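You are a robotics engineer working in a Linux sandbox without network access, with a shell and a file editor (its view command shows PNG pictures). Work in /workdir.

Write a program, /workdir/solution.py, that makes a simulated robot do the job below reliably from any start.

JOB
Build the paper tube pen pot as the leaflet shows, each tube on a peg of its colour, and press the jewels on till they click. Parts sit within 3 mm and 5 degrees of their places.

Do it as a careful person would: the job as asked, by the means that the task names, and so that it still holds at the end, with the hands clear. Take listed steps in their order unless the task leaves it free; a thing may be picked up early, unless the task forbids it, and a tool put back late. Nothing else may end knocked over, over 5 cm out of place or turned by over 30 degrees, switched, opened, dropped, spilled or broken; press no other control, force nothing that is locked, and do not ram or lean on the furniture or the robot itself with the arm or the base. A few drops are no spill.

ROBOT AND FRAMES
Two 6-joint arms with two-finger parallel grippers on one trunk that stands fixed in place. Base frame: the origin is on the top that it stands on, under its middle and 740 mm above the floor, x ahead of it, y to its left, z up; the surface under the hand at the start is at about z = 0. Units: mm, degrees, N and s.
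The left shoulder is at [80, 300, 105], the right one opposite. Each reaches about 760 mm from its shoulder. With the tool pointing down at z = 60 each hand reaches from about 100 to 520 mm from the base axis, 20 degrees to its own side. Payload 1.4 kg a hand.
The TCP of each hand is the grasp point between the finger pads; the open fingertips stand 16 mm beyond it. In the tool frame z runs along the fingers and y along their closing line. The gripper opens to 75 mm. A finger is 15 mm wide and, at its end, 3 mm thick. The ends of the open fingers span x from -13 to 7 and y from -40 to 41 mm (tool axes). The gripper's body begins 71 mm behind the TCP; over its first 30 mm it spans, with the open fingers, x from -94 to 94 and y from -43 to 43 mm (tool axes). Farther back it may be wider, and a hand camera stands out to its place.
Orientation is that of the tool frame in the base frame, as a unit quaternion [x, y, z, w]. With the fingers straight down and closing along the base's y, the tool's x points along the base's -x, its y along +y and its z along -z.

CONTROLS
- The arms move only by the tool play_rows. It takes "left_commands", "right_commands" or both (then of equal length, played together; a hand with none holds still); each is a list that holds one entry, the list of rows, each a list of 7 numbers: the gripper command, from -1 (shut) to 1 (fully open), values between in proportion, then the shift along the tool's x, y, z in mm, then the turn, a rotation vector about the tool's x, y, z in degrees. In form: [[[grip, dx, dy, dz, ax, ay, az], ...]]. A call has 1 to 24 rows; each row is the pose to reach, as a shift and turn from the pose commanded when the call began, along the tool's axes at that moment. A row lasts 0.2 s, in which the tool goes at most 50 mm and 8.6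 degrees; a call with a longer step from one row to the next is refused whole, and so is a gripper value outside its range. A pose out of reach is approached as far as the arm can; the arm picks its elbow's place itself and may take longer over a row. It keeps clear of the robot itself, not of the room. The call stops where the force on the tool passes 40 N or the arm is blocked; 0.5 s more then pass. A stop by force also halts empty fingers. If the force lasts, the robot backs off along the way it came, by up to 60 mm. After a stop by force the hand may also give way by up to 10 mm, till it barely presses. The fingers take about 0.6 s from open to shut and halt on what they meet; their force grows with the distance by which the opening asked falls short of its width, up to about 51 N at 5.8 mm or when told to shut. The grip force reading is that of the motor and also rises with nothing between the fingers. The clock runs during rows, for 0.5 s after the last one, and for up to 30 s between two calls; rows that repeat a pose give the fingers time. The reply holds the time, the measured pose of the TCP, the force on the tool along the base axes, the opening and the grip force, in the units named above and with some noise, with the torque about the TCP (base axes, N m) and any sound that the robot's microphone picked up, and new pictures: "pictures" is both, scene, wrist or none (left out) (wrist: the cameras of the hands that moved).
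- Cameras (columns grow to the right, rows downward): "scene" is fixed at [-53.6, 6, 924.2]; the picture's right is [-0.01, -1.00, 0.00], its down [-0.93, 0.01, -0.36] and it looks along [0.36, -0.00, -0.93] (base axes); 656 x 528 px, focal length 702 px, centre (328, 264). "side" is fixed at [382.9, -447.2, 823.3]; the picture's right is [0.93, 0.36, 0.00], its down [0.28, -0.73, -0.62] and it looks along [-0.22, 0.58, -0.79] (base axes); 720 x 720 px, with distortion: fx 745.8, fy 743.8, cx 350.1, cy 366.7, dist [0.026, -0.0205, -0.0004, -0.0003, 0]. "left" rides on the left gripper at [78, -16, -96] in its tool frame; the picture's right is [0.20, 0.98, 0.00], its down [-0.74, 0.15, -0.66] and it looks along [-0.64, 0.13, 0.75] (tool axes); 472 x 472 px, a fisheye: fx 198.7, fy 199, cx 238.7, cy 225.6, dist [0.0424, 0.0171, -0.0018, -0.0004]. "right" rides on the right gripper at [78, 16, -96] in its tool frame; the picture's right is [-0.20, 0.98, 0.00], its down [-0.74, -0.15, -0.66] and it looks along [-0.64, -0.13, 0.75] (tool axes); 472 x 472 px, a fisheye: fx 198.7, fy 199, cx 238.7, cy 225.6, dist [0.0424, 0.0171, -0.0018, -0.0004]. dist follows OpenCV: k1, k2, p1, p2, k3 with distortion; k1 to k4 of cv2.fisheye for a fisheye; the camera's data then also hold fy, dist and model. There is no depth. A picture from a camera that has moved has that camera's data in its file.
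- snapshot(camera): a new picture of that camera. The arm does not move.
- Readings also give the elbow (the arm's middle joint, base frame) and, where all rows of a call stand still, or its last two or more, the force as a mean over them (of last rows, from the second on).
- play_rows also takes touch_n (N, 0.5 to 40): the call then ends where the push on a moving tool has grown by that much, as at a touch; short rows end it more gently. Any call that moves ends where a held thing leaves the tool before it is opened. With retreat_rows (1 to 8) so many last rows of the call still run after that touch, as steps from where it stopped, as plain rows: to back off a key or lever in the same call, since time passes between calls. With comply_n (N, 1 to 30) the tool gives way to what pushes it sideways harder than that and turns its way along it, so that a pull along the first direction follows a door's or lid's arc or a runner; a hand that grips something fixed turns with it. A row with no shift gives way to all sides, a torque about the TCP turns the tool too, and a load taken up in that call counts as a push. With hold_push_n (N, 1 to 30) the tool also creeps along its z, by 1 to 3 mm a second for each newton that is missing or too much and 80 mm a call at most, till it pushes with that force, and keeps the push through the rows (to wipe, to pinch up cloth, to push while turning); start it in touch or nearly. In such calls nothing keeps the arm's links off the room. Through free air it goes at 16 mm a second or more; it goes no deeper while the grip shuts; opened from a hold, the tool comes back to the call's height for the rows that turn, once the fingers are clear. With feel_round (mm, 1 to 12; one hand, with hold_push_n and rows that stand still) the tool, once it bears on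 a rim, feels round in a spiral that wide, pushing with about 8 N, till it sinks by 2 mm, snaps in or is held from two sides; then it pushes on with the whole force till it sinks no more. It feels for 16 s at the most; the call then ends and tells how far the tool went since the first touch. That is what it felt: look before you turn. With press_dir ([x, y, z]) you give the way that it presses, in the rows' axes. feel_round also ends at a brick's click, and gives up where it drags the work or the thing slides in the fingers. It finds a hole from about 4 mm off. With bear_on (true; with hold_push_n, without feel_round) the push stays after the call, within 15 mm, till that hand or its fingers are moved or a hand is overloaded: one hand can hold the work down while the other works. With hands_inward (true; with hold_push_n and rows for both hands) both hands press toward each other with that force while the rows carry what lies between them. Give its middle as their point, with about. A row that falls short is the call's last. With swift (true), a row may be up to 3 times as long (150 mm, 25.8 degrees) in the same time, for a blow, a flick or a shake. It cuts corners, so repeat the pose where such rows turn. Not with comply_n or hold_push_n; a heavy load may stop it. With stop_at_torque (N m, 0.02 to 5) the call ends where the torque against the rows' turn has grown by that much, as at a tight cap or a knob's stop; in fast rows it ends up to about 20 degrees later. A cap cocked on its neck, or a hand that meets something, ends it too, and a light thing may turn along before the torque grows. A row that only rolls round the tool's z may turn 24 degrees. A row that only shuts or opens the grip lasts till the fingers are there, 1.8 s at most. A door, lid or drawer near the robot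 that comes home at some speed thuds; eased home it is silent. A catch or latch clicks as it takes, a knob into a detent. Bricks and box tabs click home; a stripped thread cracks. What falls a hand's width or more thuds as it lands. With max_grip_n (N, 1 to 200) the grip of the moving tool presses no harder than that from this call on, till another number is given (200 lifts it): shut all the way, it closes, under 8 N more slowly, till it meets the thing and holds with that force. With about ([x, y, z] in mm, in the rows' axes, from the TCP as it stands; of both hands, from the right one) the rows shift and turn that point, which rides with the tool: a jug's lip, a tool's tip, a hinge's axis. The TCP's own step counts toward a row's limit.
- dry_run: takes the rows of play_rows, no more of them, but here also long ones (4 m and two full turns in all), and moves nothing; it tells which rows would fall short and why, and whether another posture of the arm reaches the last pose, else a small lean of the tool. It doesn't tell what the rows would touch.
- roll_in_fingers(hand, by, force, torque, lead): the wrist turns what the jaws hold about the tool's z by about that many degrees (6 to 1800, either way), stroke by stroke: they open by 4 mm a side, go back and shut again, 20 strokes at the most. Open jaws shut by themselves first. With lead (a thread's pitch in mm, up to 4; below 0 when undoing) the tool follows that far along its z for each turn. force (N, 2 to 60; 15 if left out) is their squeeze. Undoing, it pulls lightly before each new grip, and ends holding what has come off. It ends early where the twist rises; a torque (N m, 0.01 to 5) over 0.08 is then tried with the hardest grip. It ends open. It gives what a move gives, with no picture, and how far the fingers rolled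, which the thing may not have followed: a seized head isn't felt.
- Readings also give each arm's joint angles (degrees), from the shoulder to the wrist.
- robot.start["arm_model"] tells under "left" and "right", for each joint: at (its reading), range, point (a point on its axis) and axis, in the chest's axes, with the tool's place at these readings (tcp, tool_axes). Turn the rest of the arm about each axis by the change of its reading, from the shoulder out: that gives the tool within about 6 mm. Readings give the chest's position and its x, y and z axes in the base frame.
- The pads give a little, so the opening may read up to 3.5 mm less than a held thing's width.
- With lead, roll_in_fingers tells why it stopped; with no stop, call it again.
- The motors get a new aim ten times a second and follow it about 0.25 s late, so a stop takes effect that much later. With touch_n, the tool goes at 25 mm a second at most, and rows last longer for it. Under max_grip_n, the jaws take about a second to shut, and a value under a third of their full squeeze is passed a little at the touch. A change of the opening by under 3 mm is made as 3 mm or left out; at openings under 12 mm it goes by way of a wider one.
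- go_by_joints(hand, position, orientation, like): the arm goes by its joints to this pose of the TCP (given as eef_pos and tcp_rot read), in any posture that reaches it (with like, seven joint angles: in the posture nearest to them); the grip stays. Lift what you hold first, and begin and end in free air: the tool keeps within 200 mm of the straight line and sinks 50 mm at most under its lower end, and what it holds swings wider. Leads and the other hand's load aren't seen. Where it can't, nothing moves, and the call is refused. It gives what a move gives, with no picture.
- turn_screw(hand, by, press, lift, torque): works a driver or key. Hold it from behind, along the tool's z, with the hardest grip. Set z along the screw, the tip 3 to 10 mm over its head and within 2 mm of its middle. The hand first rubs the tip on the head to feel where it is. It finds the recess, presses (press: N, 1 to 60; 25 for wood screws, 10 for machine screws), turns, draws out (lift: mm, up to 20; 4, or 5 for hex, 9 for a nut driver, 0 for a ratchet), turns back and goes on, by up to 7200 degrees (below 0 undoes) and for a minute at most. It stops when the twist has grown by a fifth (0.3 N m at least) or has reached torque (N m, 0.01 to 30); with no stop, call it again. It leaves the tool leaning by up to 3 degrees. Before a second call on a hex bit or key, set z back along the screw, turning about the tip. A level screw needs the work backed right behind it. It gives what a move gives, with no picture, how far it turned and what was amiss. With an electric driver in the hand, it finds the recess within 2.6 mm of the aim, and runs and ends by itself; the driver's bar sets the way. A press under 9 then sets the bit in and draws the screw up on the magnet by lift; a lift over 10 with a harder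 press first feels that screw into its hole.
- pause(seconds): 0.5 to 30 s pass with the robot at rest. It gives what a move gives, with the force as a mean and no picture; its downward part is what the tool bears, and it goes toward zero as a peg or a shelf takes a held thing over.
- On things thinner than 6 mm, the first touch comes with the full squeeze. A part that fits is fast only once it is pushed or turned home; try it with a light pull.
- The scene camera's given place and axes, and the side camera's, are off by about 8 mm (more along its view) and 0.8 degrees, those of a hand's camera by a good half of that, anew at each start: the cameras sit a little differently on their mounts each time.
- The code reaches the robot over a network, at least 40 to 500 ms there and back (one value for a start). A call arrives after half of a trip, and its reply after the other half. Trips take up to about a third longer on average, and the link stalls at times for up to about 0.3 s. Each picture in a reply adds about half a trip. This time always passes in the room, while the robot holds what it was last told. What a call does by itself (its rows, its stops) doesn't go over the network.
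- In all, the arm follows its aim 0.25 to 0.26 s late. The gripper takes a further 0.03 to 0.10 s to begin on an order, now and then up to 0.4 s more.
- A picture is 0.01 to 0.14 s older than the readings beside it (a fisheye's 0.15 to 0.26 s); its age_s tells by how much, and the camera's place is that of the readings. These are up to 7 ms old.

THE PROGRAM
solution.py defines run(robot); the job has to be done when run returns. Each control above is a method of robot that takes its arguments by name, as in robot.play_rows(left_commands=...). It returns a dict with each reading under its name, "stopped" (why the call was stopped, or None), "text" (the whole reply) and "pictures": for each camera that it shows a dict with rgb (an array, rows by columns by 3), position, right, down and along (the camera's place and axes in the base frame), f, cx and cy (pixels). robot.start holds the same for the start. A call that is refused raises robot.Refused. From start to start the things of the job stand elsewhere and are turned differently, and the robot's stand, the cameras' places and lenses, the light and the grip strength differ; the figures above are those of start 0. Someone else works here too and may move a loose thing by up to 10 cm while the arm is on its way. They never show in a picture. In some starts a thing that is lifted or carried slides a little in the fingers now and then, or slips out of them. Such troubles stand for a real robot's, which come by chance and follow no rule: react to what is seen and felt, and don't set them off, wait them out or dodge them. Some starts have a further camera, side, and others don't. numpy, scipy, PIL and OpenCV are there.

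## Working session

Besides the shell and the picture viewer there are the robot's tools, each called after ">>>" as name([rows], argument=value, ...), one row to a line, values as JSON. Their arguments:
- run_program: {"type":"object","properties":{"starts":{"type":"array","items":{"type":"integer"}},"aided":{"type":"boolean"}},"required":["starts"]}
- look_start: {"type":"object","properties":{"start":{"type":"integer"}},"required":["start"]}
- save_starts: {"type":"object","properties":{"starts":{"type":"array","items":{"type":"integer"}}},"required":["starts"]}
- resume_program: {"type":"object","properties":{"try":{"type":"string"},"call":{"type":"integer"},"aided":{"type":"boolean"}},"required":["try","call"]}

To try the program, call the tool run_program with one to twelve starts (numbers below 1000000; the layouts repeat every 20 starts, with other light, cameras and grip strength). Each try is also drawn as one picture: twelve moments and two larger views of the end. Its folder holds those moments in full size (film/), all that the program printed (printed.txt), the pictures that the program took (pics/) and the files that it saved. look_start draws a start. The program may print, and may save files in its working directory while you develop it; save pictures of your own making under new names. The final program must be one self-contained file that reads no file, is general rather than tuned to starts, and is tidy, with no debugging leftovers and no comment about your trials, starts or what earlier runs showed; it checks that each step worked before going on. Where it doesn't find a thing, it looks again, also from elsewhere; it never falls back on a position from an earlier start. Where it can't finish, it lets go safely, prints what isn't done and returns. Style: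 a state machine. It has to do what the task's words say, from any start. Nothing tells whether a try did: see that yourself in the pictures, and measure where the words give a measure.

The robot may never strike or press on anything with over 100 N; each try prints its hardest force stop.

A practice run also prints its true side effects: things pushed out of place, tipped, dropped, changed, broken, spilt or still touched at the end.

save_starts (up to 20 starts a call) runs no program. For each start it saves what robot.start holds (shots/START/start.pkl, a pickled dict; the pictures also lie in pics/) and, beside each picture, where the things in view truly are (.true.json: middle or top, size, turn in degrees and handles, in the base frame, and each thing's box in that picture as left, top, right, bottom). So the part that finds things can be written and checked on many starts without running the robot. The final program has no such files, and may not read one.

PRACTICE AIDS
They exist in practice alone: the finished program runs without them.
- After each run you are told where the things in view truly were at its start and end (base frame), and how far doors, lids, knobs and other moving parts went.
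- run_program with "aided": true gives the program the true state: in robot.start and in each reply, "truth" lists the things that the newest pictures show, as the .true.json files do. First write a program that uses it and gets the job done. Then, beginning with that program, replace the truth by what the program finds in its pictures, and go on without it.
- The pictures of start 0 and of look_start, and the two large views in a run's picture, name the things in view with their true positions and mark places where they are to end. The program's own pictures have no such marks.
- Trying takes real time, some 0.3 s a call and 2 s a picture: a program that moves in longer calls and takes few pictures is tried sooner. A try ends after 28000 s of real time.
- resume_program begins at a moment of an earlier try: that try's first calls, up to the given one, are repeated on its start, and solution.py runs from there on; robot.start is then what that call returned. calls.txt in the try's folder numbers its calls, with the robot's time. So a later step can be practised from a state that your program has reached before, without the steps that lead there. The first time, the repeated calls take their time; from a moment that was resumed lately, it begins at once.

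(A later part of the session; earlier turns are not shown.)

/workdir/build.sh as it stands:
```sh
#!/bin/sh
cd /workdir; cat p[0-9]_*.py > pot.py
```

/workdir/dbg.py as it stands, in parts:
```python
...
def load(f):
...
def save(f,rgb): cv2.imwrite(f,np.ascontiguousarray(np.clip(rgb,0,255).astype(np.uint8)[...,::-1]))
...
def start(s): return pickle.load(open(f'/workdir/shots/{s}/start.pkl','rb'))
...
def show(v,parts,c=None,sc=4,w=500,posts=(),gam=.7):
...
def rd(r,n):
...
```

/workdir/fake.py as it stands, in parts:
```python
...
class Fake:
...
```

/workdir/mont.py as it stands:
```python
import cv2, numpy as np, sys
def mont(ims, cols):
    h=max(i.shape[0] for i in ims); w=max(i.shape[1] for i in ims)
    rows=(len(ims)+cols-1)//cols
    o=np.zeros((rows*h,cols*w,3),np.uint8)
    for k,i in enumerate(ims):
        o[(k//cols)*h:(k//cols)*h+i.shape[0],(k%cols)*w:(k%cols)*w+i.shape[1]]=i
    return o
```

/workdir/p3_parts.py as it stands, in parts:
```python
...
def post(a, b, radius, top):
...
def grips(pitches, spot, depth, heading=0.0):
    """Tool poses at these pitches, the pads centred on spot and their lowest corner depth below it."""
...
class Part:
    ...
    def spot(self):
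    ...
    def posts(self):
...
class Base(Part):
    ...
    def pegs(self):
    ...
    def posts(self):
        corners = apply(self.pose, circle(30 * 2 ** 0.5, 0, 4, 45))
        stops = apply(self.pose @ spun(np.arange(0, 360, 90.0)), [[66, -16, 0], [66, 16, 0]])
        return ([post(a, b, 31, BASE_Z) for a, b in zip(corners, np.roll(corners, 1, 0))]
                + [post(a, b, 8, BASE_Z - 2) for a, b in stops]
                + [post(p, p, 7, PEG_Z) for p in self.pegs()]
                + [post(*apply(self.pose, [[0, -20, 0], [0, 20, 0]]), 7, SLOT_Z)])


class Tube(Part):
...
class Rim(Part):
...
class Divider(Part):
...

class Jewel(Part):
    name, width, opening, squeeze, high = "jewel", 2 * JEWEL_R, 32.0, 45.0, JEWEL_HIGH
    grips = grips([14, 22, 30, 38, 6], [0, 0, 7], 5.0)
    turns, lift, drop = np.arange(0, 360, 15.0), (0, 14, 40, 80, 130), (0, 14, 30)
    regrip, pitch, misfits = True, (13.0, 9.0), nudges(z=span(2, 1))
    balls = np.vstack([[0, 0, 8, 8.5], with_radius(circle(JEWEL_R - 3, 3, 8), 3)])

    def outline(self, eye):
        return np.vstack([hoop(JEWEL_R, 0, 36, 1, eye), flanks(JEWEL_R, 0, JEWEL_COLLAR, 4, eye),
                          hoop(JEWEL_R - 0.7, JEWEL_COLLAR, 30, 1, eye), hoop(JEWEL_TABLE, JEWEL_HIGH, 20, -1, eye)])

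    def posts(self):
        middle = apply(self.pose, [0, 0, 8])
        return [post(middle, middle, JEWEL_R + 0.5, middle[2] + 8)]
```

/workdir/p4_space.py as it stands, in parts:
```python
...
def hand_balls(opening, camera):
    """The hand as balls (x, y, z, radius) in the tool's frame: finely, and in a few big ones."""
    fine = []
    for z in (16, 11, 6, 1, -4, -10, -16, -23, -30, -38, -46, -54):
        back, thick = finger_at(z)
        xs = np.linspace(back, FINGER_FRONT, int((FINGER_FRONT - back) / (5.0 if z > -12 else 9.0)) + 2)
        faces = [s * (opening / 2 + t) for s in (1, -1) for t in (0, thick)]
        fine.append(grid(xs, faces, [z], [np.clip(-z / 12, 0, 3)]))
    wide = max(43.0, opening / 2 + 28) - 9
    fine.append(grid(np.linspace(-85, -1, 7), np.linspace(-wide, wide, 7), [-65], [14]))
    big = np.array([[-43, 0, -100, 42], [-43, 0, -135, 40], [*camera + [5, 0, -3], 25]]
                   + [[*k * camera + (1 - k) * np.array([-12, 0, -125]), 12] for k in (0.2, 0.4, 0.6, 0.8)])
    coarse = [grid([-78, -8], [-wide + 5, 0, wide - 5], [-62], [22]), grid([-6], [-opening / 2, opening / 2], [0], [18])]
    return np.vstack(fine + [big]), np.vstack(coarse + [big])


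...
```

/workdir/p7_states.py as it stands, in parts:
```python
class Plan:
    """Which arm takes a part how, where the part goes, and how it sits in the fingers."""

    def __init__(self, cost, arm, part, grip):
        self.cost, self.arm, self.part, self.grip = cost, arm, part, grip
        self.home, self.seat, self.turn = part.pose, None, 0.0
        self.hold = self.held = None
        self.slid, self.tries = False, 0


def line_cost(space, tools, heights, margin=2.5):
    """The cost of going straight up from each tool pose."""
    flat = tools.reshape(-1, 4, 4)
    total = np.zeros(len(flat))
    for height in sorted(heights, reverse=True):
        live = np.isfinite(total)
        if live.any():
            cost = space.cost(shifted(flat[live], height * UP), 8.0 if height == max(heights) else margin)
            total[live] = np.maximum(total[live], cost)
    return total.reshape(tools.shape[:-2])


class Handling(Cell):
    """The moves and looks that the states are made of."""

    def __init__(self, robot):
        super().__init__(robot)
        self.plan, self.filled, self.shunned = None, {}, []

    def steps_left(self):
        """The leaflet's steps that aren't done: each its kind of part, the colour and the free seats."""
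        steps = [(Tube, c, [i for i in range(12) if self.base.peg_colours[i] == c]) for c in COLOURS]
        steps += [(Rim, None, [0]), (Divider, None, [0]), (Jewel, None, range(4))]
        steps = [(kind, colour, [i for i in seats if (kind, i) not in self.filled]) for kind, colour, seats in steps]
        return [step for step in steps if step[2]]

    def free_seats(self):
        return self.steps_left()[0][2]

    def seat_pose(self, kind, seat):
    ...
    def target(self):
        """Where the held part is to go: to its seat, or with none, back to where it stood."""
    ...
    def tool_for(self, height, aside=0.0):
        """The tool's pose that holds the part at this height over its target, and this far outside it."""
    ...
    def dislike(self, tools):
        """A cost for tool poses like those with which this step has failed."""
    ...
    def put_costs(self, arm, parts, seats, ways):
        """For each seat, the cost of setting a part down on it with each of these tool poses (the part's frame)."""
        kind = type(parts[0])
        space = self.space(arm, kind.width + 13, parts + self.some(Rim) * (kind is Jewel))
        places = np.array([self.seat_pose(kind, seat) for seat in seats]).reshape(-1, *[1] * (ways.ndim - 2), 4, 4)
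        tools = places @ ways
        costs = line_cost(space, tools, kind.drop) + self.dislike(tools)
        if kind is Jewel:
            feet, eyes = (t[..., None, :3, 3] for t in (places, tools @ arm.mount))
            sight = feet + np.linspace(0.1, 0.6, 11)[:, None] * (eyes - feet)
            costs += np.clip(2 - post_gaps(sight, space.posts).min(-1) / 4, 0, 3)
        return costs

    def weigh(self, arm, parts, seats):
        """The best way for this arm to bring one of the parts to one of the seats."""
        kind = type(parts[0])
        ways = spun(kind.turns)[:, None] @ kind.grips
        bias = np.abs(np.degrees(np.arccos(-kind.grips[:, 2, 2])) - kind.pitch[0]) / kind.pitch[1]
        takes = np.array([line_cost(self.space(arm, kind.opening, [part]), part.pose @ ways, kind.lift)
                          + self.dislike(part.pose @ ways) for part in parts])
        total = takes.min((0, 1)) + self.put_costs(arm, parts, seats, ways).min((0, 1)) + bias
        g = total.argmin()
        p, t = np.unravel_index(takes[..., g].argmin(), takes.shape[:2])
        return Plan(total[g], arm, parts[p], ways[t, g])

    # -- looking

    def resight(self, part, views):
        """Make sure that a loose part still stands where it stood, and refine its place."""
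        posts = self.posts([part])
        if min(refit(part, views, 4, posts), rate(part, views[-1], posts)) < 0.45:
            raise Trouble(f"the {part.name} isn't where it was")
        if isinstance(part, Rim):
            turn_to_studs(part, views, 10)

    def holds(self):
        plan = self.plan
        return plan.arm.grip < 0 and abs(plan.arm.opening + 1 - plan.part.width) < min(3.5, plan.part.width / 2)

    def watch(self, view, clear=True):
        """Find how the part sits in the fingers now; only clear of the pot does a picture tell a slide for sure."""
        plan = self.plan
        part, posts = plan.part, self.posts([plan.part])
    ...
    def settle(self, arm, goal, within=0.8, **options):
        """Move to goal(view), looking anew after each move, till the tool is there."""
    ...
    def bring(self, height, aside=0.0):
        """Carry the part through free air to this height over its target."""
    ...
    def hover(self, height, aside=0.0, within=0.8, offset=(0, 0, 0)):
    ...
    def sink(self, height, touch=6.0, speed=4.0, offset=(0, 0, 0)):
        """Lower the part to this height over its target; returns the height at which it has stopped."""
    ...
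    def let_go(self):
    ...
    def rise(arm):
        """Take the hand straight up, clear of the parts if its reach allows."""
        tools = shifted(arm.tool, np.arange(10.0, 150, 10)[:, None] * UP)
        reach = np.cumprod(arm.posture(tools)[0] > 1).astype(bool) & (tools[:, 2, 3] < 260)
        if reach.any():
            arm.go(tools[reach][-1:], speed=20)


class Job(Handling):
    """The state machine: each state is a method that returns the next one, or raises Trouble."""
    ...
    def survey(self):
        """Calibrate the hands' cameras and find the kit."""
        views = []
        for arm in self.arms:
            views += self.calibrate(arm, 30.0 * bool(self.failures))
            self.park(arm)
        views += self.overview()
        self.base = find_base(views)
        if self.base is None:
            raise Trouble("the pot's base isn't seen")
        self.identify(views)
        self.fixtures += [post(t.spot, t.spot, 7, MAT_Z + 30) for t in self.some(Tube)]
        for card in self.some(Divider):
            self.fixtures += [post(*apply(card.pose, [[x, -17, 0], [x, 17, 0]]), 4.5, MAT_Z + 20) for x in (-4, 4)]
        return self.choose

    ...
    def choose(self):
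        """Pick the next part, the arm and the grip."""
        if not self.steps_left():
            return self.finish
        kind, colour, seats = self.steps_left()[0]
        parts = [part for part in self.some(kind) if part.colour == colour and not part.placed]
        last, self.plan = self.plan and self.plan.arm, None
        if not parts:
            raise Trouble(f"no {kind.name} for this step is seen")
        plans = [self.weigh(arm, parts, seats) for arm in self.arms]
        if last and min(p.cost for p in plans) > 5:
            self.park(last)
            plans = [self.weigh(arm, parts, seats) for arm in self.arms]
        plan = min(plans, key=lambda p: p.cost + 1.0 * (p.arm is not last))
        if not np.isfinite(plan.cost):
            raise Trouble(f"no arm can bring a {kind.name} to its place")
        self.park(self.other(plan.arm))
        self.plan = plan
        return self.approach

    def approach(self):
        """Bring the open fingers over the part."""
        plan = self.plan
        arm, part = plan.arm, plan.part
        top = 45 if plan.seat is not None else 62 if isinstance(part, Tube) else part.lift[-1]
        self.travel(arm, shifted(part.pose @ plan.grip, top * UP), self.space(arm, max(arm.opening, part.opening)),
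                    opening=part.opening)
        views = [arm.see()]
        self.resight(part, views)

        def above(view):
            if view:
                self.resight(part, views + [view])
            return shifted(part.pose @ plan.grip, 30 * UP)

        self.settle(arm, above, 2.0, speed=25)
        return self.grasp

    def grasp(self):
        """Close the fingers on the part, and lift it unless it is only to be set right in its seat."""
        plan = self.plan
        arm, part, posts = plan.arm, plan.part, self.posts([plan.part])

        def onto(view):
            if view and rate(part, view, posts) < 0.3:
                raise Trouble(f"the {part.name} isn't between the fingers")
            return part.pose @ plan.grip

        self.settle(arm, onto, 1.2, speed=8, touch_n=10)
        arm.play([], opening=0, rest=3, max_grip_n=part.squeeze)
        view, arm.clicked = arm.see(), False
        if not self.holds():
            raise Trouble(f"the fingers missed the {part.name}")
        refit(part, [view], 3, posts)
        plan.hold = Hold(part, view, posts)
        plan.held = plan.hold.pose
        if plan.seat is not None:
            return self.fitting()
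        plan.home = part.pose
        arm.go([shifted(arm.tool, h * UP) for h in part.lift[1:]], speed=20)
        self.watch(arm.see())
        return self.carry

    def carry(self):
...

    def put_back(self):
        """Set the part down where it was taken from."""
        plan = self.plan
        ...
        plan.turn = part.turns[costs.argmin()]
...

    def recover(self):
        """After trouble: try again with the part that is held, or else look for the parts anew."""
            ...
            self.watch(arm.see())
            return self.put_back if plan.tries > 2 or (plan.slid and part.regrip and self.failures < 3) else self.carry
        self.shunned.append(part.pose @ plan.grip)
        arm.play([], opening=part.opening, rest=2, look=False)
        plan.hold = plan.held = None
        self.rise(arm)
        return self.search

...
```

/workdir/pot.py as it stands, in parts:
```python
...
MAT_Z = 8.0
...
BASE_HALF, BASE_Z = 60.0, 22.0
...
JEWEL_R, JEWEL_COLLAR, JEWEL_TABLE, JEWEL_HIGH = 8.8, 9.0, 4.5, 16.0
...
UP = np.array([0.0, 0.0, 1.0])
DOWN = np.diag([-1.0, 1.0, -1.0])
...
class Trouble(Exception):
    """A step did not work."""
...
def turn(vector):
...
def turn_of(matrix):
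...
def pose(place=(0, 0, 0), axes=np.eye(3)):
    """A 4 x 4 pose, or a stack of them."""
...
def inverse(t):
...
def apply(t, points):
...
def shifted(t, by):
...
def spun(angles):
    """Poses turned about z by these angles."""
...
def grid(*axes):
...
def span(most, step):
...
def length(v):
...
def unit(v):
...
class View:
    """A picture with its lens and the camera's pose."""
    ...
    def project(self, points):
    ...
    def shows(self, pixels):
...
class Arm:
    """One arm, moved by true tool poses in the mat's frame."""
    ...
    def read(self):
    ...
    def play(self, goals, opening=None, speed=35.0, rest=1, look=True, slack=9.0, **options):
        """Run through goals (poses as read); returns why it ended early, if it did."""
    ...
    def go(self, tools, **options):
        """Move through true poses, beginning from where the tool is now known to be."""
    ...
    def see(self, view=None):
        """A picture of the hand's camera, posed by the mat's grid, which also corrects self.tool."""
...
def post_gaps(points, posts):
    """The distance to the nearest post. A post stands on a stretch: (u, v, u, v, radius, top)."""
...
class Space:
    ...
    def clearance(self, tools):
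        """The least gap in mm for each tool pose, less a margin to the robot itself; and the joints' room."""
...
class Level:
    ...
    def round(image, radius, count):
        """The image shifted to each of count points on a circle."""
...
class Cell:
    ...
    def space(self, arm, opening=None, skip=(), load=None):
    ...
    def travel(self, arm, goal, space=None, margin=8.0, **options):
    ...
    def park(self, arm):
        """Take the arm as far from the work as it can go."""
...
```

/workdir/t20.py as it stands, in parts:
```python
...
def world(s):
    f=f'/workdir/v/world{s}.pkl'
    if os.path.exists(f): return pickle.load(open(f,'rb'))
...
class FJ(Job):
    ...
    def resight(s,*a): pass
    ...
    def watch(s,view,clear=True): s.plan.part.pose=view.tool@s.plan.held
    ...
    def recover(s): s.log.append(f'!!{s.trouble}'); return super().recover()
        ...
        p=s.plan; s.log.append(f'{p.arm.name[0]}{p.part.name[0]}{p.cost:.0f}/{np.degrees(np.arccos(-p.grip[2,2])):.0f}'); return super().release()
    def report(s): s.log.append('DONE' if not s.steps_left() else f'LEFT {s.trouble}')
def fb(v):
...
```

View /workdir/v/a.png

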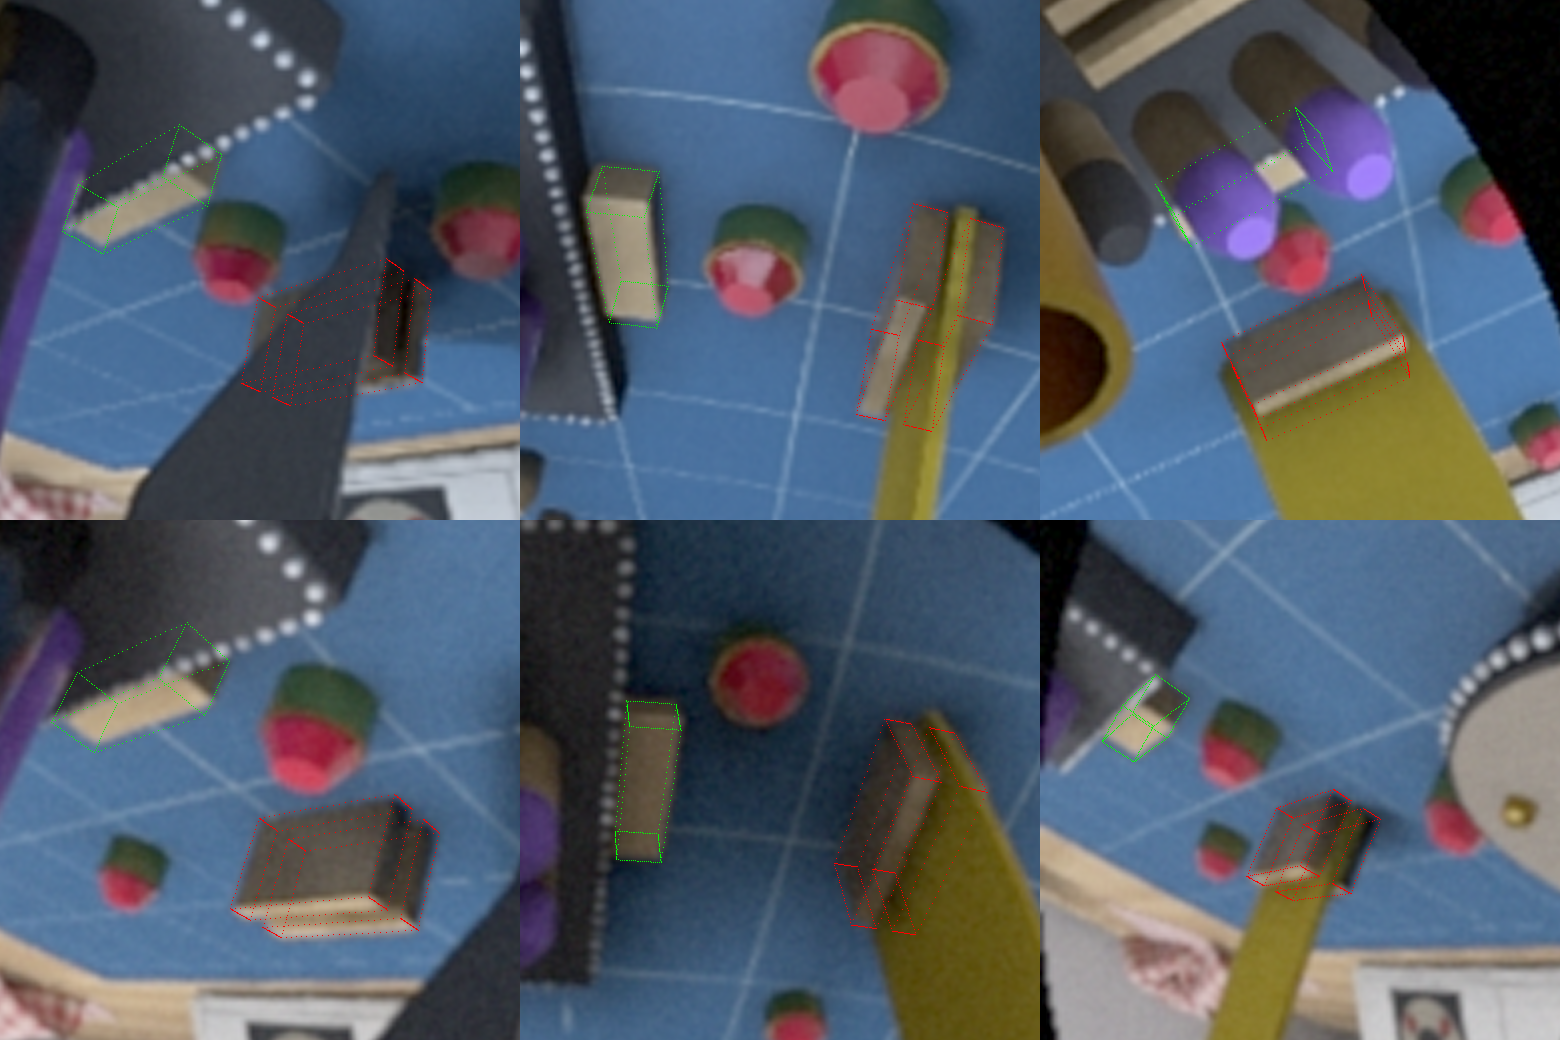

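```bash
cd /workdir && python3 - <<'E'
s=open('p3_parts.py').read()
s=s.replace("[[66, -16, 0], [66, 16, 0]]","[[63.5, -14, 0], [63.5, 14, 0]]").replace("post(a, b, 8, BASE_Z - 2)","post(a, b, 5.5, BASE_Z - 3)")
open('p3_parts.py','w').write(s)
s=open('p7_states.py').read()
s=s.replace("[[x, -17, 0], [x, 17, 0]]), 4.5, MAT_Z + 20)","[[x, -18, 0], [x, 18, 0]]), 4, MAT_Z + 22)")
open('p7_states.py','w').write(s)
E
./build.sh; cat > t23.py <<'E'
import sys
from fake import *
np.set_printoptions(precision=1,suppress=True)
def cell(s):
    m,P=pickle.load(open(f'v/world{s}.pkl','rb')); R=Fake(s); j=Job(R); j.arms=[Arm(R,n,m) for n in('left','right')]
    j.base=Base(pose([0,0,MAT_Z]))
    j.fixtures=[post(t.spot,t.spot,7,MAT_Z+30) for t in P if t.name=='tube']+[post([120+x,-18],[120+x,18],4,30) for x in(-4,4)]
    j.parts=[Tube(pose(p)) for p in j.base.pegs()]+[Rim(j.seat_pose(Rim,0)),Divider(j.seat_pose(Divider,0))]
    for a in j.arms: j.park(a)
    return j
if __name__=='__main__':
  for s,sp in ((5,(82,28)),(13,(86,3)),(12,(84,-22)),(11,(88,-37)),(10,(151,5)),(14,(150,-15)),(13,(82,0)),(13,(141,0)),(7,(82,0)),(7,(141,0))):
    j=cell(s); print(s,sp)
    for op in (32,26):
      o=''
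      for lean in (0,8,16):
        best=(-99,)
        for arm in j.arms:
            G=grid(np.arange(0,360,7.5),np.arange(-10,47,8),[lean,-lean] if lean else [0])
            g=grips(G[:,1],[0,0,0],5.0)
            T=pose([*sp,15])@spun(G[:,0])@pose(axes=turn(G[:,2:]*[1,0,0]))@g
            sp_=j.space(arm,op); c=np.full(len(T),99.)
            for h in (0,14,40,80,130):
                k=c>-5; gp,room=sp_.clearance(shifted(T[k],h*UP)); c[k]=np.minimum(c[k],np.where(room>2.5,gp,-99))
            k=c.argmax(); best=max(best,(round(c[k],1),arm.name[0],G[k].tolist()))
        o+=f' {best}'
      print('  op',op,o.replace('np.float64',''))
E
python3 t23.py
```

```text
5 (82, 28)
  op 32  ((-0.0), 'l', [60.0, -10.0, 0.0]) ((2.0), 'l', [255.0, 46.0, -8.0]) ((-0.2), 'l', [277.5, 22.0, -16.0])
  op 26  ((2.8), 'l', [75.0, -10.0, 0.0]) ((2.4), 'l', [255.0, 46.0, -8.0]) ((0.9), 'l', [315.0, 6.0, -16.0])
13 (86, 3)
  op 32  ((-4.0), 'l', [67.5, -10.0, 0.0]) ((-2.1), 'l', [270.0, 38.0, -8.0]) ((-2.0), 'l', [285.0, 46.0, -16.0])
  op 26  ((-1.4), 'l', [67.5, -10.0, 0.0]) ((0.6), 'r', [90.0, 46.0, 8.0]) ((0.4), 'r', [82.5, 46.0, 16.0])
12 (84, -22)
  op 32  ((-2.0), 'r', [285.0, -10.0, 0.0]) ((1.7), 'r', [105.0, 46.0, 8.0]) ((-0.3), 'r', [82.5, 30.0, 16.0])
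  op 26  ((-1.4), 'r', [285.0, -10.0, 0.0]) ((1.8), 'r', [105.0, 46.0, 8.0]) ((0.7), 'r', [67.5, 22.0, 16.0])
11 (88, -37)
  op 32  ((4.5), 'r', [112.5, 46.0, 0.0]) ((2.3), 'r', [60.0, 14.0, 8.0]) ((0.0), 'r', [22.5, 6.0, 16.0])
  op 26  ((4.5), 'r', [112.5, 46.0, 0.0]) ((2.7), 'r', [52.5, 14.0, 8.0]) ((0.9), 'r', [22.5, 6.0, 16.0])
10 (151, 5)
  op 32  ((2.9), 'l', [262.5, 46.0, 0.0]) ((2.4), 'l', [30.0, 6.0, -8.0]) ((-0.1), 'l', [330.0, 14.0, -16.0])
  op 26  ((4.7), 'l', [270.0, 22.0, 0.0]) ((2.8), 'l', [30.0, 6.0, -8.0]) ((0.8), 'l', [330.0, 14.0, -16.0])
14 (150, -15)
  op 32  ((2.0), 'r', [97.5, 46.0, 0.0]) ((2.4), 'l', [22.5, 6.0, -8.0]) ((0.0), 'r', [157.5, 6.0, -16.0])
  op 26  ((4.7), 'l', [262.5, 30.0, 0.0]) ((2.8), 'l', [22.5, 6.0, -8.0]) ((0.9), 'r', [157.5, 6.0, -16.0])
13 (82, 0)
  op 32  ((-5.1), 'l', [37.5, -10.0, 0.0]) ((-4.9), 'r', [90.0, 46.0, 8.0]) ((-4.1), 'l', [285.0, 38.0, -16.0])
  op 26  ((-5.2), 'l', [52.5, -10.0, 0.0]) ((-3.3), 'r', [90.0, 46.0, 8.0]) ((-3.5), 'r', [82.5, 46.0, 16.0])
13 (141, 0)
  op 32  ((-3.0), 'l', [270.0, 22.0, 0.0]) ((-3.3), 'l', [30.0, 30.0, 8.0]) ((-3.0), 'r', [37.5, 46.0, 16.0])
  op 26  ((-3.1), 'l', [45.0, 38.0, 0.0]) ((-3.2), 'l', [30.0, 30.0, 8.0]) ((-2.3), 'l', [330.0, 14.0, -16.0])
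7 (82, 0)
  op 32  ((2.1), 'r', [172.5, 46.0, 0.0]) ((2.0), 'r', [165.0, 46.0, -8.0]) ((-0.3), 'r', [180.0, 38.0, -16.0])
  op 26  ((2.1), 'r', [172.5, 46.0, 0.0]) ((2.3), 'r', [165.0, 46.0, -8.0]) ((-0.4), 'r', [180.0, 38.0, -16.0])
7 (141, 0)
  op 32  ((3.1), 'r', [0.0, -10.0, 0.0]) ((0.6), 'r', [0.0, -10.0, 8.0]) ((-0.1), 'r', [187.5, 14.0, -16.0])
  op 26  ((3.1), 'r', [0.0, -10.0, 0.0]) ((1.0), 'r', [7.5, -10.0, 8.0]) ((0.8), 'r', [187.5, 14.0, -16.0])
```

```bash
cd /workdir && ls runs/015_start53 runs/015_start53/film | head -40; python3 - <<'E'
from dbg import *
from pot import *
ims=[]
for s in range(0,20):
    st=start(s)
    if 'side' not in st['pictures']: continue
    v=View(st['pictures']['side'])
    for n in ('left','right'):
        t=rd(st,n); p=v.project(apply(t,[-30,0,-60]))
        if v.shows(p) and len(ims)<6 and 60<p[0]<660 and 60<p[1]<660:
            v.tag=f'{s}{n}'; ims.append(show(v,[],apply(t,[-30,0,-60]),3,520))
print(len(ims))
while len(ims)<6: ims.append(ims[0]*0)
save('v/a.png',np.vstack([np.hstack(ims[:3]),np.hstack(ims[3:])]))
E
```

```text
runs/015_start53:
calls.txt
film
film.png
log.pkl
moves.pkl
out.txt
pics
printed.txt
snap.pkl
solution.py

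runs/015_start53/film:
00_0s.png
01_27s.png
02_54s.png
03_76s.png
04_103s.png
05_131s.png
06_167s.png
07_210s.png
08_264s.png
09_334s.png
10_415s.png
11_497s.png
6
```

View /workdir/v/a.png

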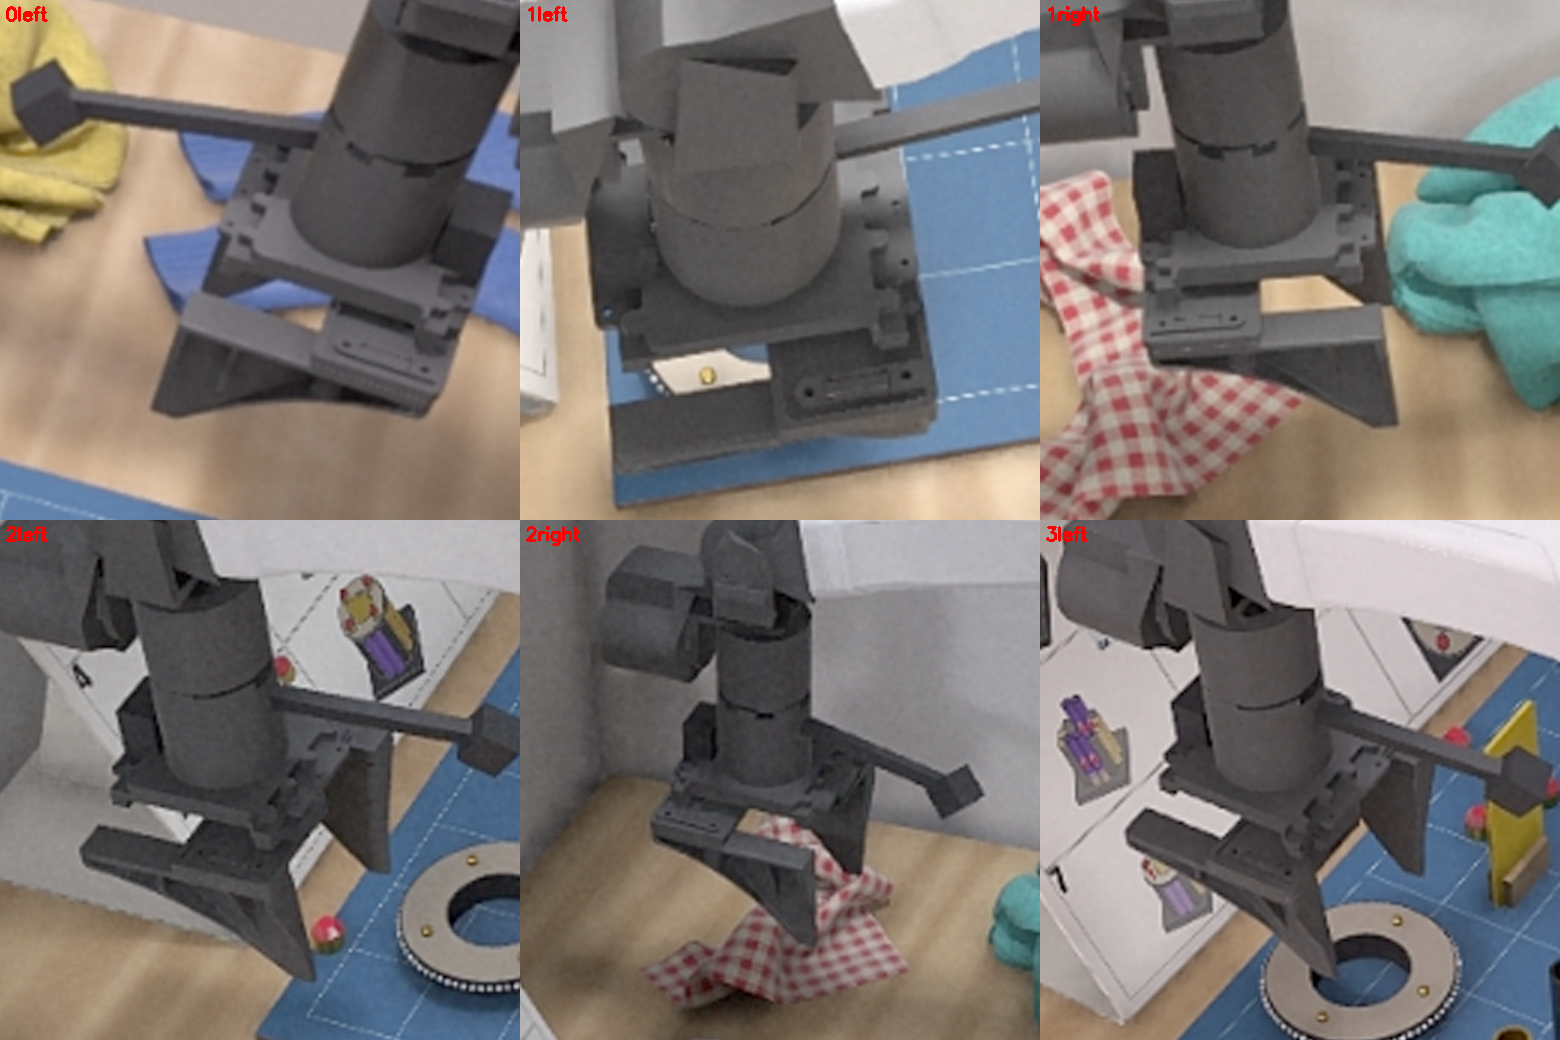

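```bash
cd /workdir && python3 - <<'E'
s=open('p4_space.py').read()
s=s.replace("-30, -38, -46, -54):","-30, -38, -46, -54, -64):")
s=s.replace('''    wide = max(43.0, opening / 2 + 28) - 9
    fine.append(grid(np.linspace(-85, -1, 7), np.linspace(-wide, wide, 7), [-65], [14]))
''','''    fine.append(grid(np.linspace(-85, -1, 8), np.linspace(-34, 34, 7), [-75], [10]))
    wide = max(43.0, opening / 2 + 28) - 14
''').replace("[-wide + 5, 0, wide - 5]","[-wide, 0, wide]")
open('p4_space.py','w').write(s)
s=open('t23.py').read()
s=s[:s.index("if __name__")]+'''
if __name__=='__main__':
  for s,sp in ((5,(82,28)),(13,(86,3)),(12,(84,-22)),(11,(88,-37)),(10,(151,5)),(14,(150,-15)),(0,(147,-27)),(13,(85,0)),(13,(145,0)),(7,(85,0)),(7,(145,0)),(4,(85,-10)),(6,(85,10)),(8,(85,10))):
    j=cell(s); print(s,sp)
    for op in (32,26):
      o=''
      for lean in (0,7,12):
        best=(-99,)
        for arm in j.arms:
            G=grid(np.arange(0,360,7.5),np.arange(6,47,8),[lean,-lean] if lean else [0])
            g=grips(G[:,1],[0,0,0],5.0)
            T=pose([*sp,15+lean*.2])@spun(G[:,0])@pose(axes=turn(G[:,2:]*[1,0,0]))@g
            up=unit(UP-T[:,2:3,1]*T[:,:3,1])
            sp_=j.space(arm,op); c=np.full(len(T),99.)
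            for h in (0,14,40,80,130):
                k=c>-5; gp,room=sp_.clearance(shifted(T[k],h*up[k])); c[k]=np.minimum(c[k],np.where(room>2.5,gp,-99))
            k=c.argmax(); best=max(best,(round(c[k],1),arm.name[0],G[k].tolist()))
        o+=f' {best}'
      print('  op',op,o.replace('np.float64',''))
'''
open('t23.py','w').write(s)
E
./build.sh; python3 t23.py
```

```text
5 (82, 28)
  op 32  ((-4.7), 'l', [247.5, 46.0, 0.0]) ((2.0), 'l', [262.5, 46.0, -7.0]) ((2.5), 'l', [255.0, 46.0, -12.0])
  op 26  ((-3.0), 'l', [247.5, 46.0, 0.0]) ((4.0), 'l', [255.0, 46.0, -7.0]) ((3.9), 'l', [270.0, 30.0, -12.0])
13 (86, 3)
  op 32  ((-5.7), 'l', [45.0, 6.0, 0.0]) ((-2.0), 'l', [270.0, 38.0, -7.0]) ((-2.0), 'l', [285.0, 46.0, -12.0])
  op 26  ((-5.0), 'l', [45.0, 6.0, 0.0]) ((0.8), 'l', [270.0, 38.0, -7.0]) ((0.4), 'l', [277.5, 38.0, -12.0])
12 (84, -22)
  op 32  ((-5.6), 'l', [30.0, 6.0, 0.0]) ((2.2), 'r', [105.0, 46.0, 7.0]) ((2.7), 'r', [97.5, 46.0, 12.0])
  op 26  ((-4.7), 'r', [112.5, 46.0, 0.0]) ((2.6), 'r', [105.0, 46.0, 7.0]) ((2.9), 'r', [97.5, 46.0, 12.0])
11 (88, -37)
  op 32  ((4.5), 'r', [112.5, 46.0, 0.0]) ((4.0), 'r', [60.0, 14.0, 7.0]) ((3.5), 'r', [37.5, 14.0, 12.0])
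  op 26  ((4.5), 'r', [112.5, 46.0, 0.0]) ((4.4), 'r', [60.0, 14.0, 7.0]) ((4.1), 'r', [30.0, 14.0, 12.0])
10 (151, 5)
  op 32  ((2.9), 'l', [262.5, 46.0, 0.0]) ((3.3), 'l', [270.0, 46.0, -7.0]) ((3.5), 'l', [330.0, 14.0, -12.0])
  op 26  ((4.7), 'l', [270.0, 22.0, 0.0]) ((4.4), 'l', [30.0, 6.0, -7.0]) ((4.1), 'l', [330.0, 14.0, -12.0])
14 (150, -15)
  op 32  ((2.0), 'r', [97.5, 46.0, 0.0]) ((4.0), 'l', [22.5, 6.0, -7.0]) ((3.6), 'r', [157.5, 6.0, -12.0])
  op 26  ((4.7), 'l', [262.5, 30.0, 0.0]) ((4.5), 'l', [22.5, 6.0, -7.0]) ((4.2), 'r', [322.5, 6.0, 12.0])
0 (147, -27)
  op 32  ((4.8), 'l', [307.5, 14.0, 0.0]) ((4.0), 'l', [315.0, 14.0, -7.0]) ((3.6), 'r', [157.5, 6.0, -12.0])
  op 26  ((4.8), 'l', [307.5, 14.0, 0.0]) ((4.4), 'l', [315.0, 14.0, -7.0]) ((4.2), 'r', [307.5, 6.0, 12.0])
13 (85, 0)
  op 32  ((-3.4), 'l', [37.5, 6.0, 0.0]) ((-3.0), 'r', [90.0, 46.0, 7.0]) ((-3.0), 'l', [285.0, 30.0, -12.0])
  op 26  ((-3.4), 'l', [37.5, 6.0, 0.0]) ((-0.2), 'l', [270.0, 38.0, -7.0]) ((-0.4), 'r', [82.5, 46.0, 12.0])
13 (145, 0)
  op 32  ((-2.0), 'l', [22.5, 14.0, 0.0]) ((-0.7), 'l', [22.5, 22.0, 7.0]) ((-0.1), 'l', [330.0, 14.0, -12.0])
  op 26  ((0.1), 'l', [262.5, 46.0, 0.0]) ((0.4), 'l', [22.5, 22.0, 7.0]) ((0.1), 'l', [22.5, 30.0, 12.0])
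7 (85, 0)
  op 32  ((0.9), 'r', [172.5, 38.0, 0.0]) ((3.7), 'r', [172.5, 46.0, -7.0]) ((3.2), 'r', [165.0, 46.0, -12.0])
  op 26  ((0.8), 'r', [172.5, 38.0, 0.0]) ((3.4), 'r', [172.5, 46.0, -7.0]) ((3.4), 'r', [157.5, 46.0, -12.0])
7 (145, 0)
  op 32  ((1.9), 'r', [180.0, 6.0, 0.0]) ((4.0), 'r', [187.5, 14.0, -7.0]) ((3.5), 'r', [180.0, 14.0, -12.0])
  op 26  ((1.9), 'r', [157.5, 22.0, 0.0]) ((3.9), 'r', [187.5, 14.0, -7.0]) ((4.1), 'r', [187.5, 14.0, -12.0])
4 (85, -10)
  op 32  ((-5.0), 'r', [127.5, 46.0, 0.0]) ((-2.1), 'l', [255.0, 38.0, -7.0]) ((2.5), 'r', [142.5, 46.0, -12.0])
  op 26  ((-3.7), 'r', [127.5, 46.0, 0.0]) ((0.3), 'r', [112.5, 46.0, 7.0]) ((2.5), 'r', [142.5, 46.0, -12.0])
6 (85, 10)
  op 32  ((-6.7), 'r', [322.5, 6.0, 0.0]) ((-2.4), 'r', [105.0, 46.0, 7.0]) ((-2.9), 'r', [97.5, 46.0, 12.0])
  op 26  ((-5.4), 'r', [135.0, 46.0, 0.0]) ((0.3), 'r', [97.5, 38.0, 7.0]) ((0.0), 'l', [262.5, 46.0, -12.0])
8 (85, 10)
  op 32  ((-3.5), 'l', [45.0, 6.0, 0.0]) ((-2.7), 'r', [97.5, 46.0, 7.0]) ((-2.3), 'l', [322.5, 6.0, -12.0])
  op 26  ((-3.5), 'l', [45.0, 6.0, 0.0]) ((0.2), 'l', [262.5, 46.0, -7.0]) ((-0.2), 'l', [285.0, 46.0, -12.0])
```

```bash
cd /workdir && python3 - <<'E'
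s=open('p3_parts.py').read()
s=s.replace('''"jewel", 2 * JEWEL_R, 32.0, 45.0, JEWEL_HIGH
    grips = grips([14, 22, 30, 38, 6], [0, 0, 7], 5.0)
''','''"jewel", 2 * JEWEL_R, 29.0, 45.0, JEWEL_HIGH
    leaning = np.vstack([pose([0, -a / 10, 7 + abs(a) / 5], turn([a, 0, 0])) @ grips([14, 22, 30, 38, 46], [0, 0, 0], 5.0)
                         for a in (0, 7, -7, 12, -12)])
    narrow = 25.5
    grips = grips([14, 22, 30, 38, 6], [0, 0, 7], 5.0)
''')
s=s.replace('''class Jewel(Part):
''','''class Jewel(Part):
    """leaning, narrow: the grips and the opening that get it out of a tight place."""

''')
open('p3_parts.py','w').write(s)

s=open('p7_states.py').read()
s=s.replace('''    """Which arm takes a part how, where the part goes, and how it sits in the fingers."""

    def __init__(self, cost, arm, part, grip):
        self.cost, self.arm, self.part, self.grip = cost, arm, part, grip
''','''    """Which arm takes a part how, where the part goes, and how it sits in the fingers.

    A tight plan only gets the part out of a narrow place and sets it down where there is room.
    """

    def __init__(self, cost, arm, part, grip, tight=False):
        self.cost, self.arm, self.part, self.grip, self.tight = cost, arm, part, grip, tight
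        self.opening = part.narrow if tight else part.opening
''')
s=s.replace('''        self.slid, self.tries = False, 0


def line_cost(space, tools, heights, margin=2.5):
    """The cost of going straight up from each tool pose."""
    flat = tools.reshape(-1, 4, 4)
    total = np.zeros(len(flat))
    for height in sorted(heights, reverse=True):
        live = np.isfinite(total)
        if live.any():
            cost = space.cost(shifted(flat[live], height * UP), 8.0 if height == max(heights) else margin)
            total[live] = np.maximum(total[live], cost)
    return total.reshape(tools.shape[:-2])
''','''        self.slid, self.tries = False, 0

    def over(self, height):
        """The tool's pose this far up the way out from the grip."""
        tool = self.part.pose @ self.grip
        return shifted(tool, height * (way_out(tool) if self.tight else UP))


def way_out(tools):
    """The steepest way up along the pads' faces."""
    return unit(UP - tools[..., 2:3, 1] * tools[..., :3, 1])


def line_cost(space, tools, heights, margin=2.5):
    """The cost of going the way out from each tool pose."""
    flat = tools.reshape(-1, 4, 4)
    total = np.zeros(len(flat))
    for height in sorted(heights, reverse=True):
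        live = np.isfinite(total)
        if live.any():
            cost = space.cost(shifted(flat[live], height * way_out(flat[live])), 8.0 if height == max(heights) else margin)
            total[live] = np.maximum(total[live], cost)
    return total.reshape(tools.shape[:-2])


def sight_cost(space, tools, spots):
    """A cost for tool poses from which something stands before these spots."""
    spots, eyes = spots[..., None, :], (tools @ space.arm.mount)[..., None, :3, 3]
    sight = spots + np.linspace(0.1, 0.6, 11)[:, None] * (eyes - spots)
    return np.clip(2 - post_gaps(sight, space.posts).min(-1) / 4, 0, 3)
''')
old=s[s.index("        costs = line_cost(space, tools, kind.drop) + self.dislike(tools)"):s.index("    # -- looking")]
new='''        costs = line_cost(space, tools, kind.drop) + self.dislike(tools)
        return costs + sight_cost(space, tools, places[..., :3, 3]) if kind is Jewel else costs

    def take_costs(self, arm, part, ways, opening, margin=2.5):
        """The cost of taking a part with each of these tool poses (the part's frame)."""
        space, tools = self.space(arm, opening, [part]), part.pose @ ways
        costs = line_cost(space, tools, part.lift, margin) + self.dislike(tools)
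        return costs + sight_cost(space, tools, part.spot + 6 * UP) if isinstance(part, Jewel) else costs

    def weigh(self, arm, parts, seats):
        """The best way for this arm to bring one of the parts to one of the seats."""
        kind = type(parts[0])
        ways = spun(kind.turns)[:, None] @ kind.grips
        bias = np.abs(np.degrees(np.arccos(-kind.grips[:, 2, 2])) - kind.pitch[0]) / kind.pitch[1]
        takes = np.array([self.take_costs(arm, part, ways, kind.opening) for part in parts])
        total = takes.min((0, 1)) + self.put_costs(arm, parts, seats, ways).min((0, 1)) + bias
        g = total.argmin()
        p, t = np.unravel_index(takes[..., g].argmin(), takes.shape[:2])
        return Plan(total[g], arm, parts[p], ways[t, g])

    def weigh_tight(self, arm, jewel):
        """The way with the most room for this arm to get a jewel out of a narrow place."""
        ways = (spun(np.arange(0, 360, 7.5))[:, None] @ Jewel.leaning).reshape(-1, 4, 4)
        for margin in (3.5, 2.0, 0.7, -1.0):
            costs = self.take_costs(arm, jewel, ways, Jewel.narrow, margin) + 4 * ways[:, 2, 2] - 2 * margin
            if np.isfinite(costs.min()):
                break
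        return Plan(costs.min(), arm, jewel, ways[costs.argmin()], tight=True)

    def roomy_spots(self, part):
        """Poses on the mat with room all round."""
        spots = grid(np.arange(30, 190, 30), span(180, 30), [MAT_Z])
        room = np.minimum(post_gaps(spots, self.posts([part])), length(spots[:, :2]) - 85)
        return pose(spots[room >= min(40, np.sort(room)[-6])])

'''
s=s.replace(old,new)
s=s.replace('''        if not np.isfinite(plan.cost):
            raise Trouble(f"no arm can''','''        if not np.isfinite(plan.cost) and kind is Jewel and self.failures < self.PATIENCE:
            self.failures += 1
            plan = min((self.weigh_tight(arm, part) for arm in self.arms for part in parts), key=lambda p: p.cost)
        if not np.isfinite(plan.cost):
            raise Trouble(f"no arm can''')
old=s[s.index("        self.travel(arm, shifted(part.pose @ plan.grip, top * UP)"):s.index("    def grasp(self)")]
new='''        self.travel(arm, plan.over(top), self.space(arm, max(arm.opening, plan.opening)), opening=plan.opening)
        views = [arm.see()]
        self.resight(part, views)

        def above(view):
            if view:
                self.resight(part, views + [view])
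            return plan.over(height)

        for height, within in ((70, 2.0), (30, 1.0), (15, 0.8)) if plan.tight else ((30, 2.0),):
            self.settle(arm, above, within, speed=25, **{"touch_n": 10} if plan.tight else {})
        return self.grasp

'''
s=s.replace(old,new)
s=s.replace('''                raise Trouble(f"the {part.name} isn't between the fingers")
            return part.pose @ plan.grip
''','''                raise Trouble(f"the {part.name} isn't between the fingers")
            return plan.over(0)
''')
s=s.replace('''        arm.go([shifted(arm.tool, h * UP) for h in part.lift[1:]], speed=20)
        self.watch(arm.see())
        return self.carry
''','''        arm.go([shifted(arm.tool, plan.over(h)[:3, 3] - plan.over(0)[:3, 3]) for h in part.lift[1:]], speed=20)
        self.watch(arm.see())
        return self.put_down if plan.tight else self.carry
''')
old=s[s.index("    def put_back(self)"):s.index("    def recover(self)")]
new='''    def put_down(self):
        """Set the part down where it was taken from, or a jewel where there is room."""
        plan = self.plan
        arm, part, plan.seat = plan.arm, plan.part, None
        homes = self.roomy_spots(part) if isinstance(part, Jewel) else plan.home[None]
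        tools = homes[:, None] @ spun(part.turns) @ inverse(plan.held)
        costs = line_cost(self.space(arm, part.width + 13, [part]), tools, part.lift)
        h, t = np.unravel_index((costs + length(tools[..., :2, 3] - [130, 0]) / 150).argmin(), costs.shape)
        plan.home, plan.turn = homes[h], part.turns[t]
        if np.isfinite(costs.min()):
            self.bring(part.lift[-1])
            self.hover(40, within=1.5)
            self.sink(-2, 5)
        else:
            plan.held = inverse(plan.grip)
            self.travel(arm, self.tool_for(part.lift[-1]), self.space(arm, None, [part]))
            arm.go([self.tool_for(0)], speed=8, touch_n=5)
        self.let_go()
        part.pose = self.target()
        return self.choose if self.failures <= self.PATIENCE else self.finish

'''
s=s.replace(old,new)
s=s.replace('''            return self.put_back if plan.tries > 2 or (plan.slid and part.regrip and self.failures < 3) else self.carry''',
'''            anew = plan.tight or plan.tries > 2 or (plan.slid and part.regrip and self.failures < 3)
            return self.put_down if anew else self.carry''')
s=s.replace("self.put_back","self.put_down")
s=s.replace("arm.play([], opening=part.opening, rest=2, look=False)\n        plan.hold = plan.held = None\n        self.rise(arm)","arm.play([], opening=plan.opening, rest=2, look=False)\n        plan.hold = plan.held = None\n        self.rise(arm)")
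s=s.replace('''        """Take the hand straight up, clear of the parts if its reach allows."""
        tools = shifted(arm.tool, np.arange(10.0, 150, 10)[:, None] * UP)''','''        """Take the hand up, clear of the parts if its reach allows."""
        tools = shifted(arm.tool, np.arange(10.0, 150, 10)[:, None] * way_out(arm.tool))''')
open('p7_states.py','w').write(s)
E
sed -i 's/put_back/put_down/g' ex3.py; ./build.sh; rm v/world15.pkl
python3 - <<'E'
s=open('/workdir/t20.py').read()
s=s.replace("    def report(s)","    def put_down(s):\n        p=s.plan; a=p.part.spot[:2]; r=super().put_down(); s.log.append(f'ASIDE({p.arm.name[0]} {p.cost:.1f} {turn_of(p.grip[:3,:3]@DOWN)} pitch{np.degrees(np.arccos(-p.grip[2,2])):.0f} {p.home[:2,3]})'); return r\n    def report(s)")
open('/workdir/t20.py','w').write(s)
E
(timeout 570 python3 t20.py 0 1 2 3 4 5 6 7 8 9 > v/p1.txt 2>&1 &) ; timeout 570 python3 t20.py 10 11 12 13 14 15 16 17 18 19 > v/p2.txt 2>&1; sleep 3; cat v/p1.txt v/p2.txt | sed 's/.t[0-9]*\/[0-9]* //g' | cut -c1-250
```

```text
0 18 lr1/22 ld2/30 lj3/14 lj3/14 lj4/30 lj5/30 DONE rows 1430 cpu 7
1 18 lr1/22 ld3/30 lj3/22 lj4/30 rj3/14 rj4/22 DONE rows 1427 cpu 7
2 18 lr1/22 ld2/30 lj3/14 lj3/14 lj4/22 lj5/30 DONE rows 1401 cpu 6
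3 18 lr1/22 rd4/54 rj3/22 rj5/38 lj2/14 lj5/30 DONE rows 1563 cpu 12
4 18 lr1/22 ld2/30 lj3/14 lj4/22 lj5/30 rj3/14 DONE rows 1431 cpu 7
5 18 lr1/22 ld2/30 lj3/14 lj3/14 lj4/22 ASIDE(l -7.4 [-28. -19. -63.] pitch32 [180.   0.]) lj3/14 DONE rows 1506 cpu 9
6 18 lr1/22 ld3/38 lj3/14 lj4/22 rj3/14 rj4/22 DONE rows 1436 cpu 7
7 18 rr2/30 rd1/30 rj2/14 rj2/14 rj2/14 rj3/14 DONE rows 1559 cpu 8
8 18 lr1/22 rd4/46 rj3/22 rj4/22 rj5/30 lj3/14 DONE rows 1492 cpu 7
9 18 lr1/22 ld3/30 lj3/14 lj3/14 lj4/22 rj4/22 DONE rows 1407 cpu 7
10 18 lr1/22 ld4/46 lj3/22 lj4/30 lj5/30 lj5/22 DONE rows 1425 cpu 6
11 18 lr1/22 ld3/30 lj3/14 lj4/30 lj6/38 ASIDE(r -8.3 [ 13. -10.  51.] pitch16 [150. -60.]) rj3/14 DONE rows 1540 cpu 9
12 18 lr1/22 ld3/38 lj4/30 rj3/14 rj4/22 ASIDE(r -6.3 [ 47. -24.  87.] pitch47 [180.   0.]) rj5/30 DONE rows 1551 cpu 9
13 18 lr1/22 rd4/54 rj4/30 lj2/14 lj3/14 ASIDE(l -1.8 [-29. -18. -70.] pitch32 [180.   0.]) lj3/14 DONE rows 1595 cpu 12
14 18 lr1/22 ld2/30 lj3/22 lj4/22 lj5/30 rj5/22 DONE rows 1452 cpu 6
15 17 lr1/22 rd4/54 rj3/22 rj5/38 lj3/22 !!no jewel for this step is seen !!no jewel for this step is seen !!no jewel for this step is seen !!no jewel for this step is seen !!no jewel for this step is seen !!no jewel for this step is seen !!no jewel 
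16 18 lr1/22 ld4/30 lj2/14 lj3/22 lj3/14 lj5/38 DONE rows 1414 cpu 7
17 18 lr1/22 ld3/30 lj2/14 lj3/22 lj4/30 lj5/30 DONE rows 1417 cpu 7
18 18 lr1/22 rd4/54 rj3/22 rj5/30 rj5/38 lj3/14 DONE rows 1497 cpu 11
19 18 lr1/22 ld4/46 lj2/14 lj3/22 lj4/22 lj5/30 DONE rows 1475 cpu 7
```

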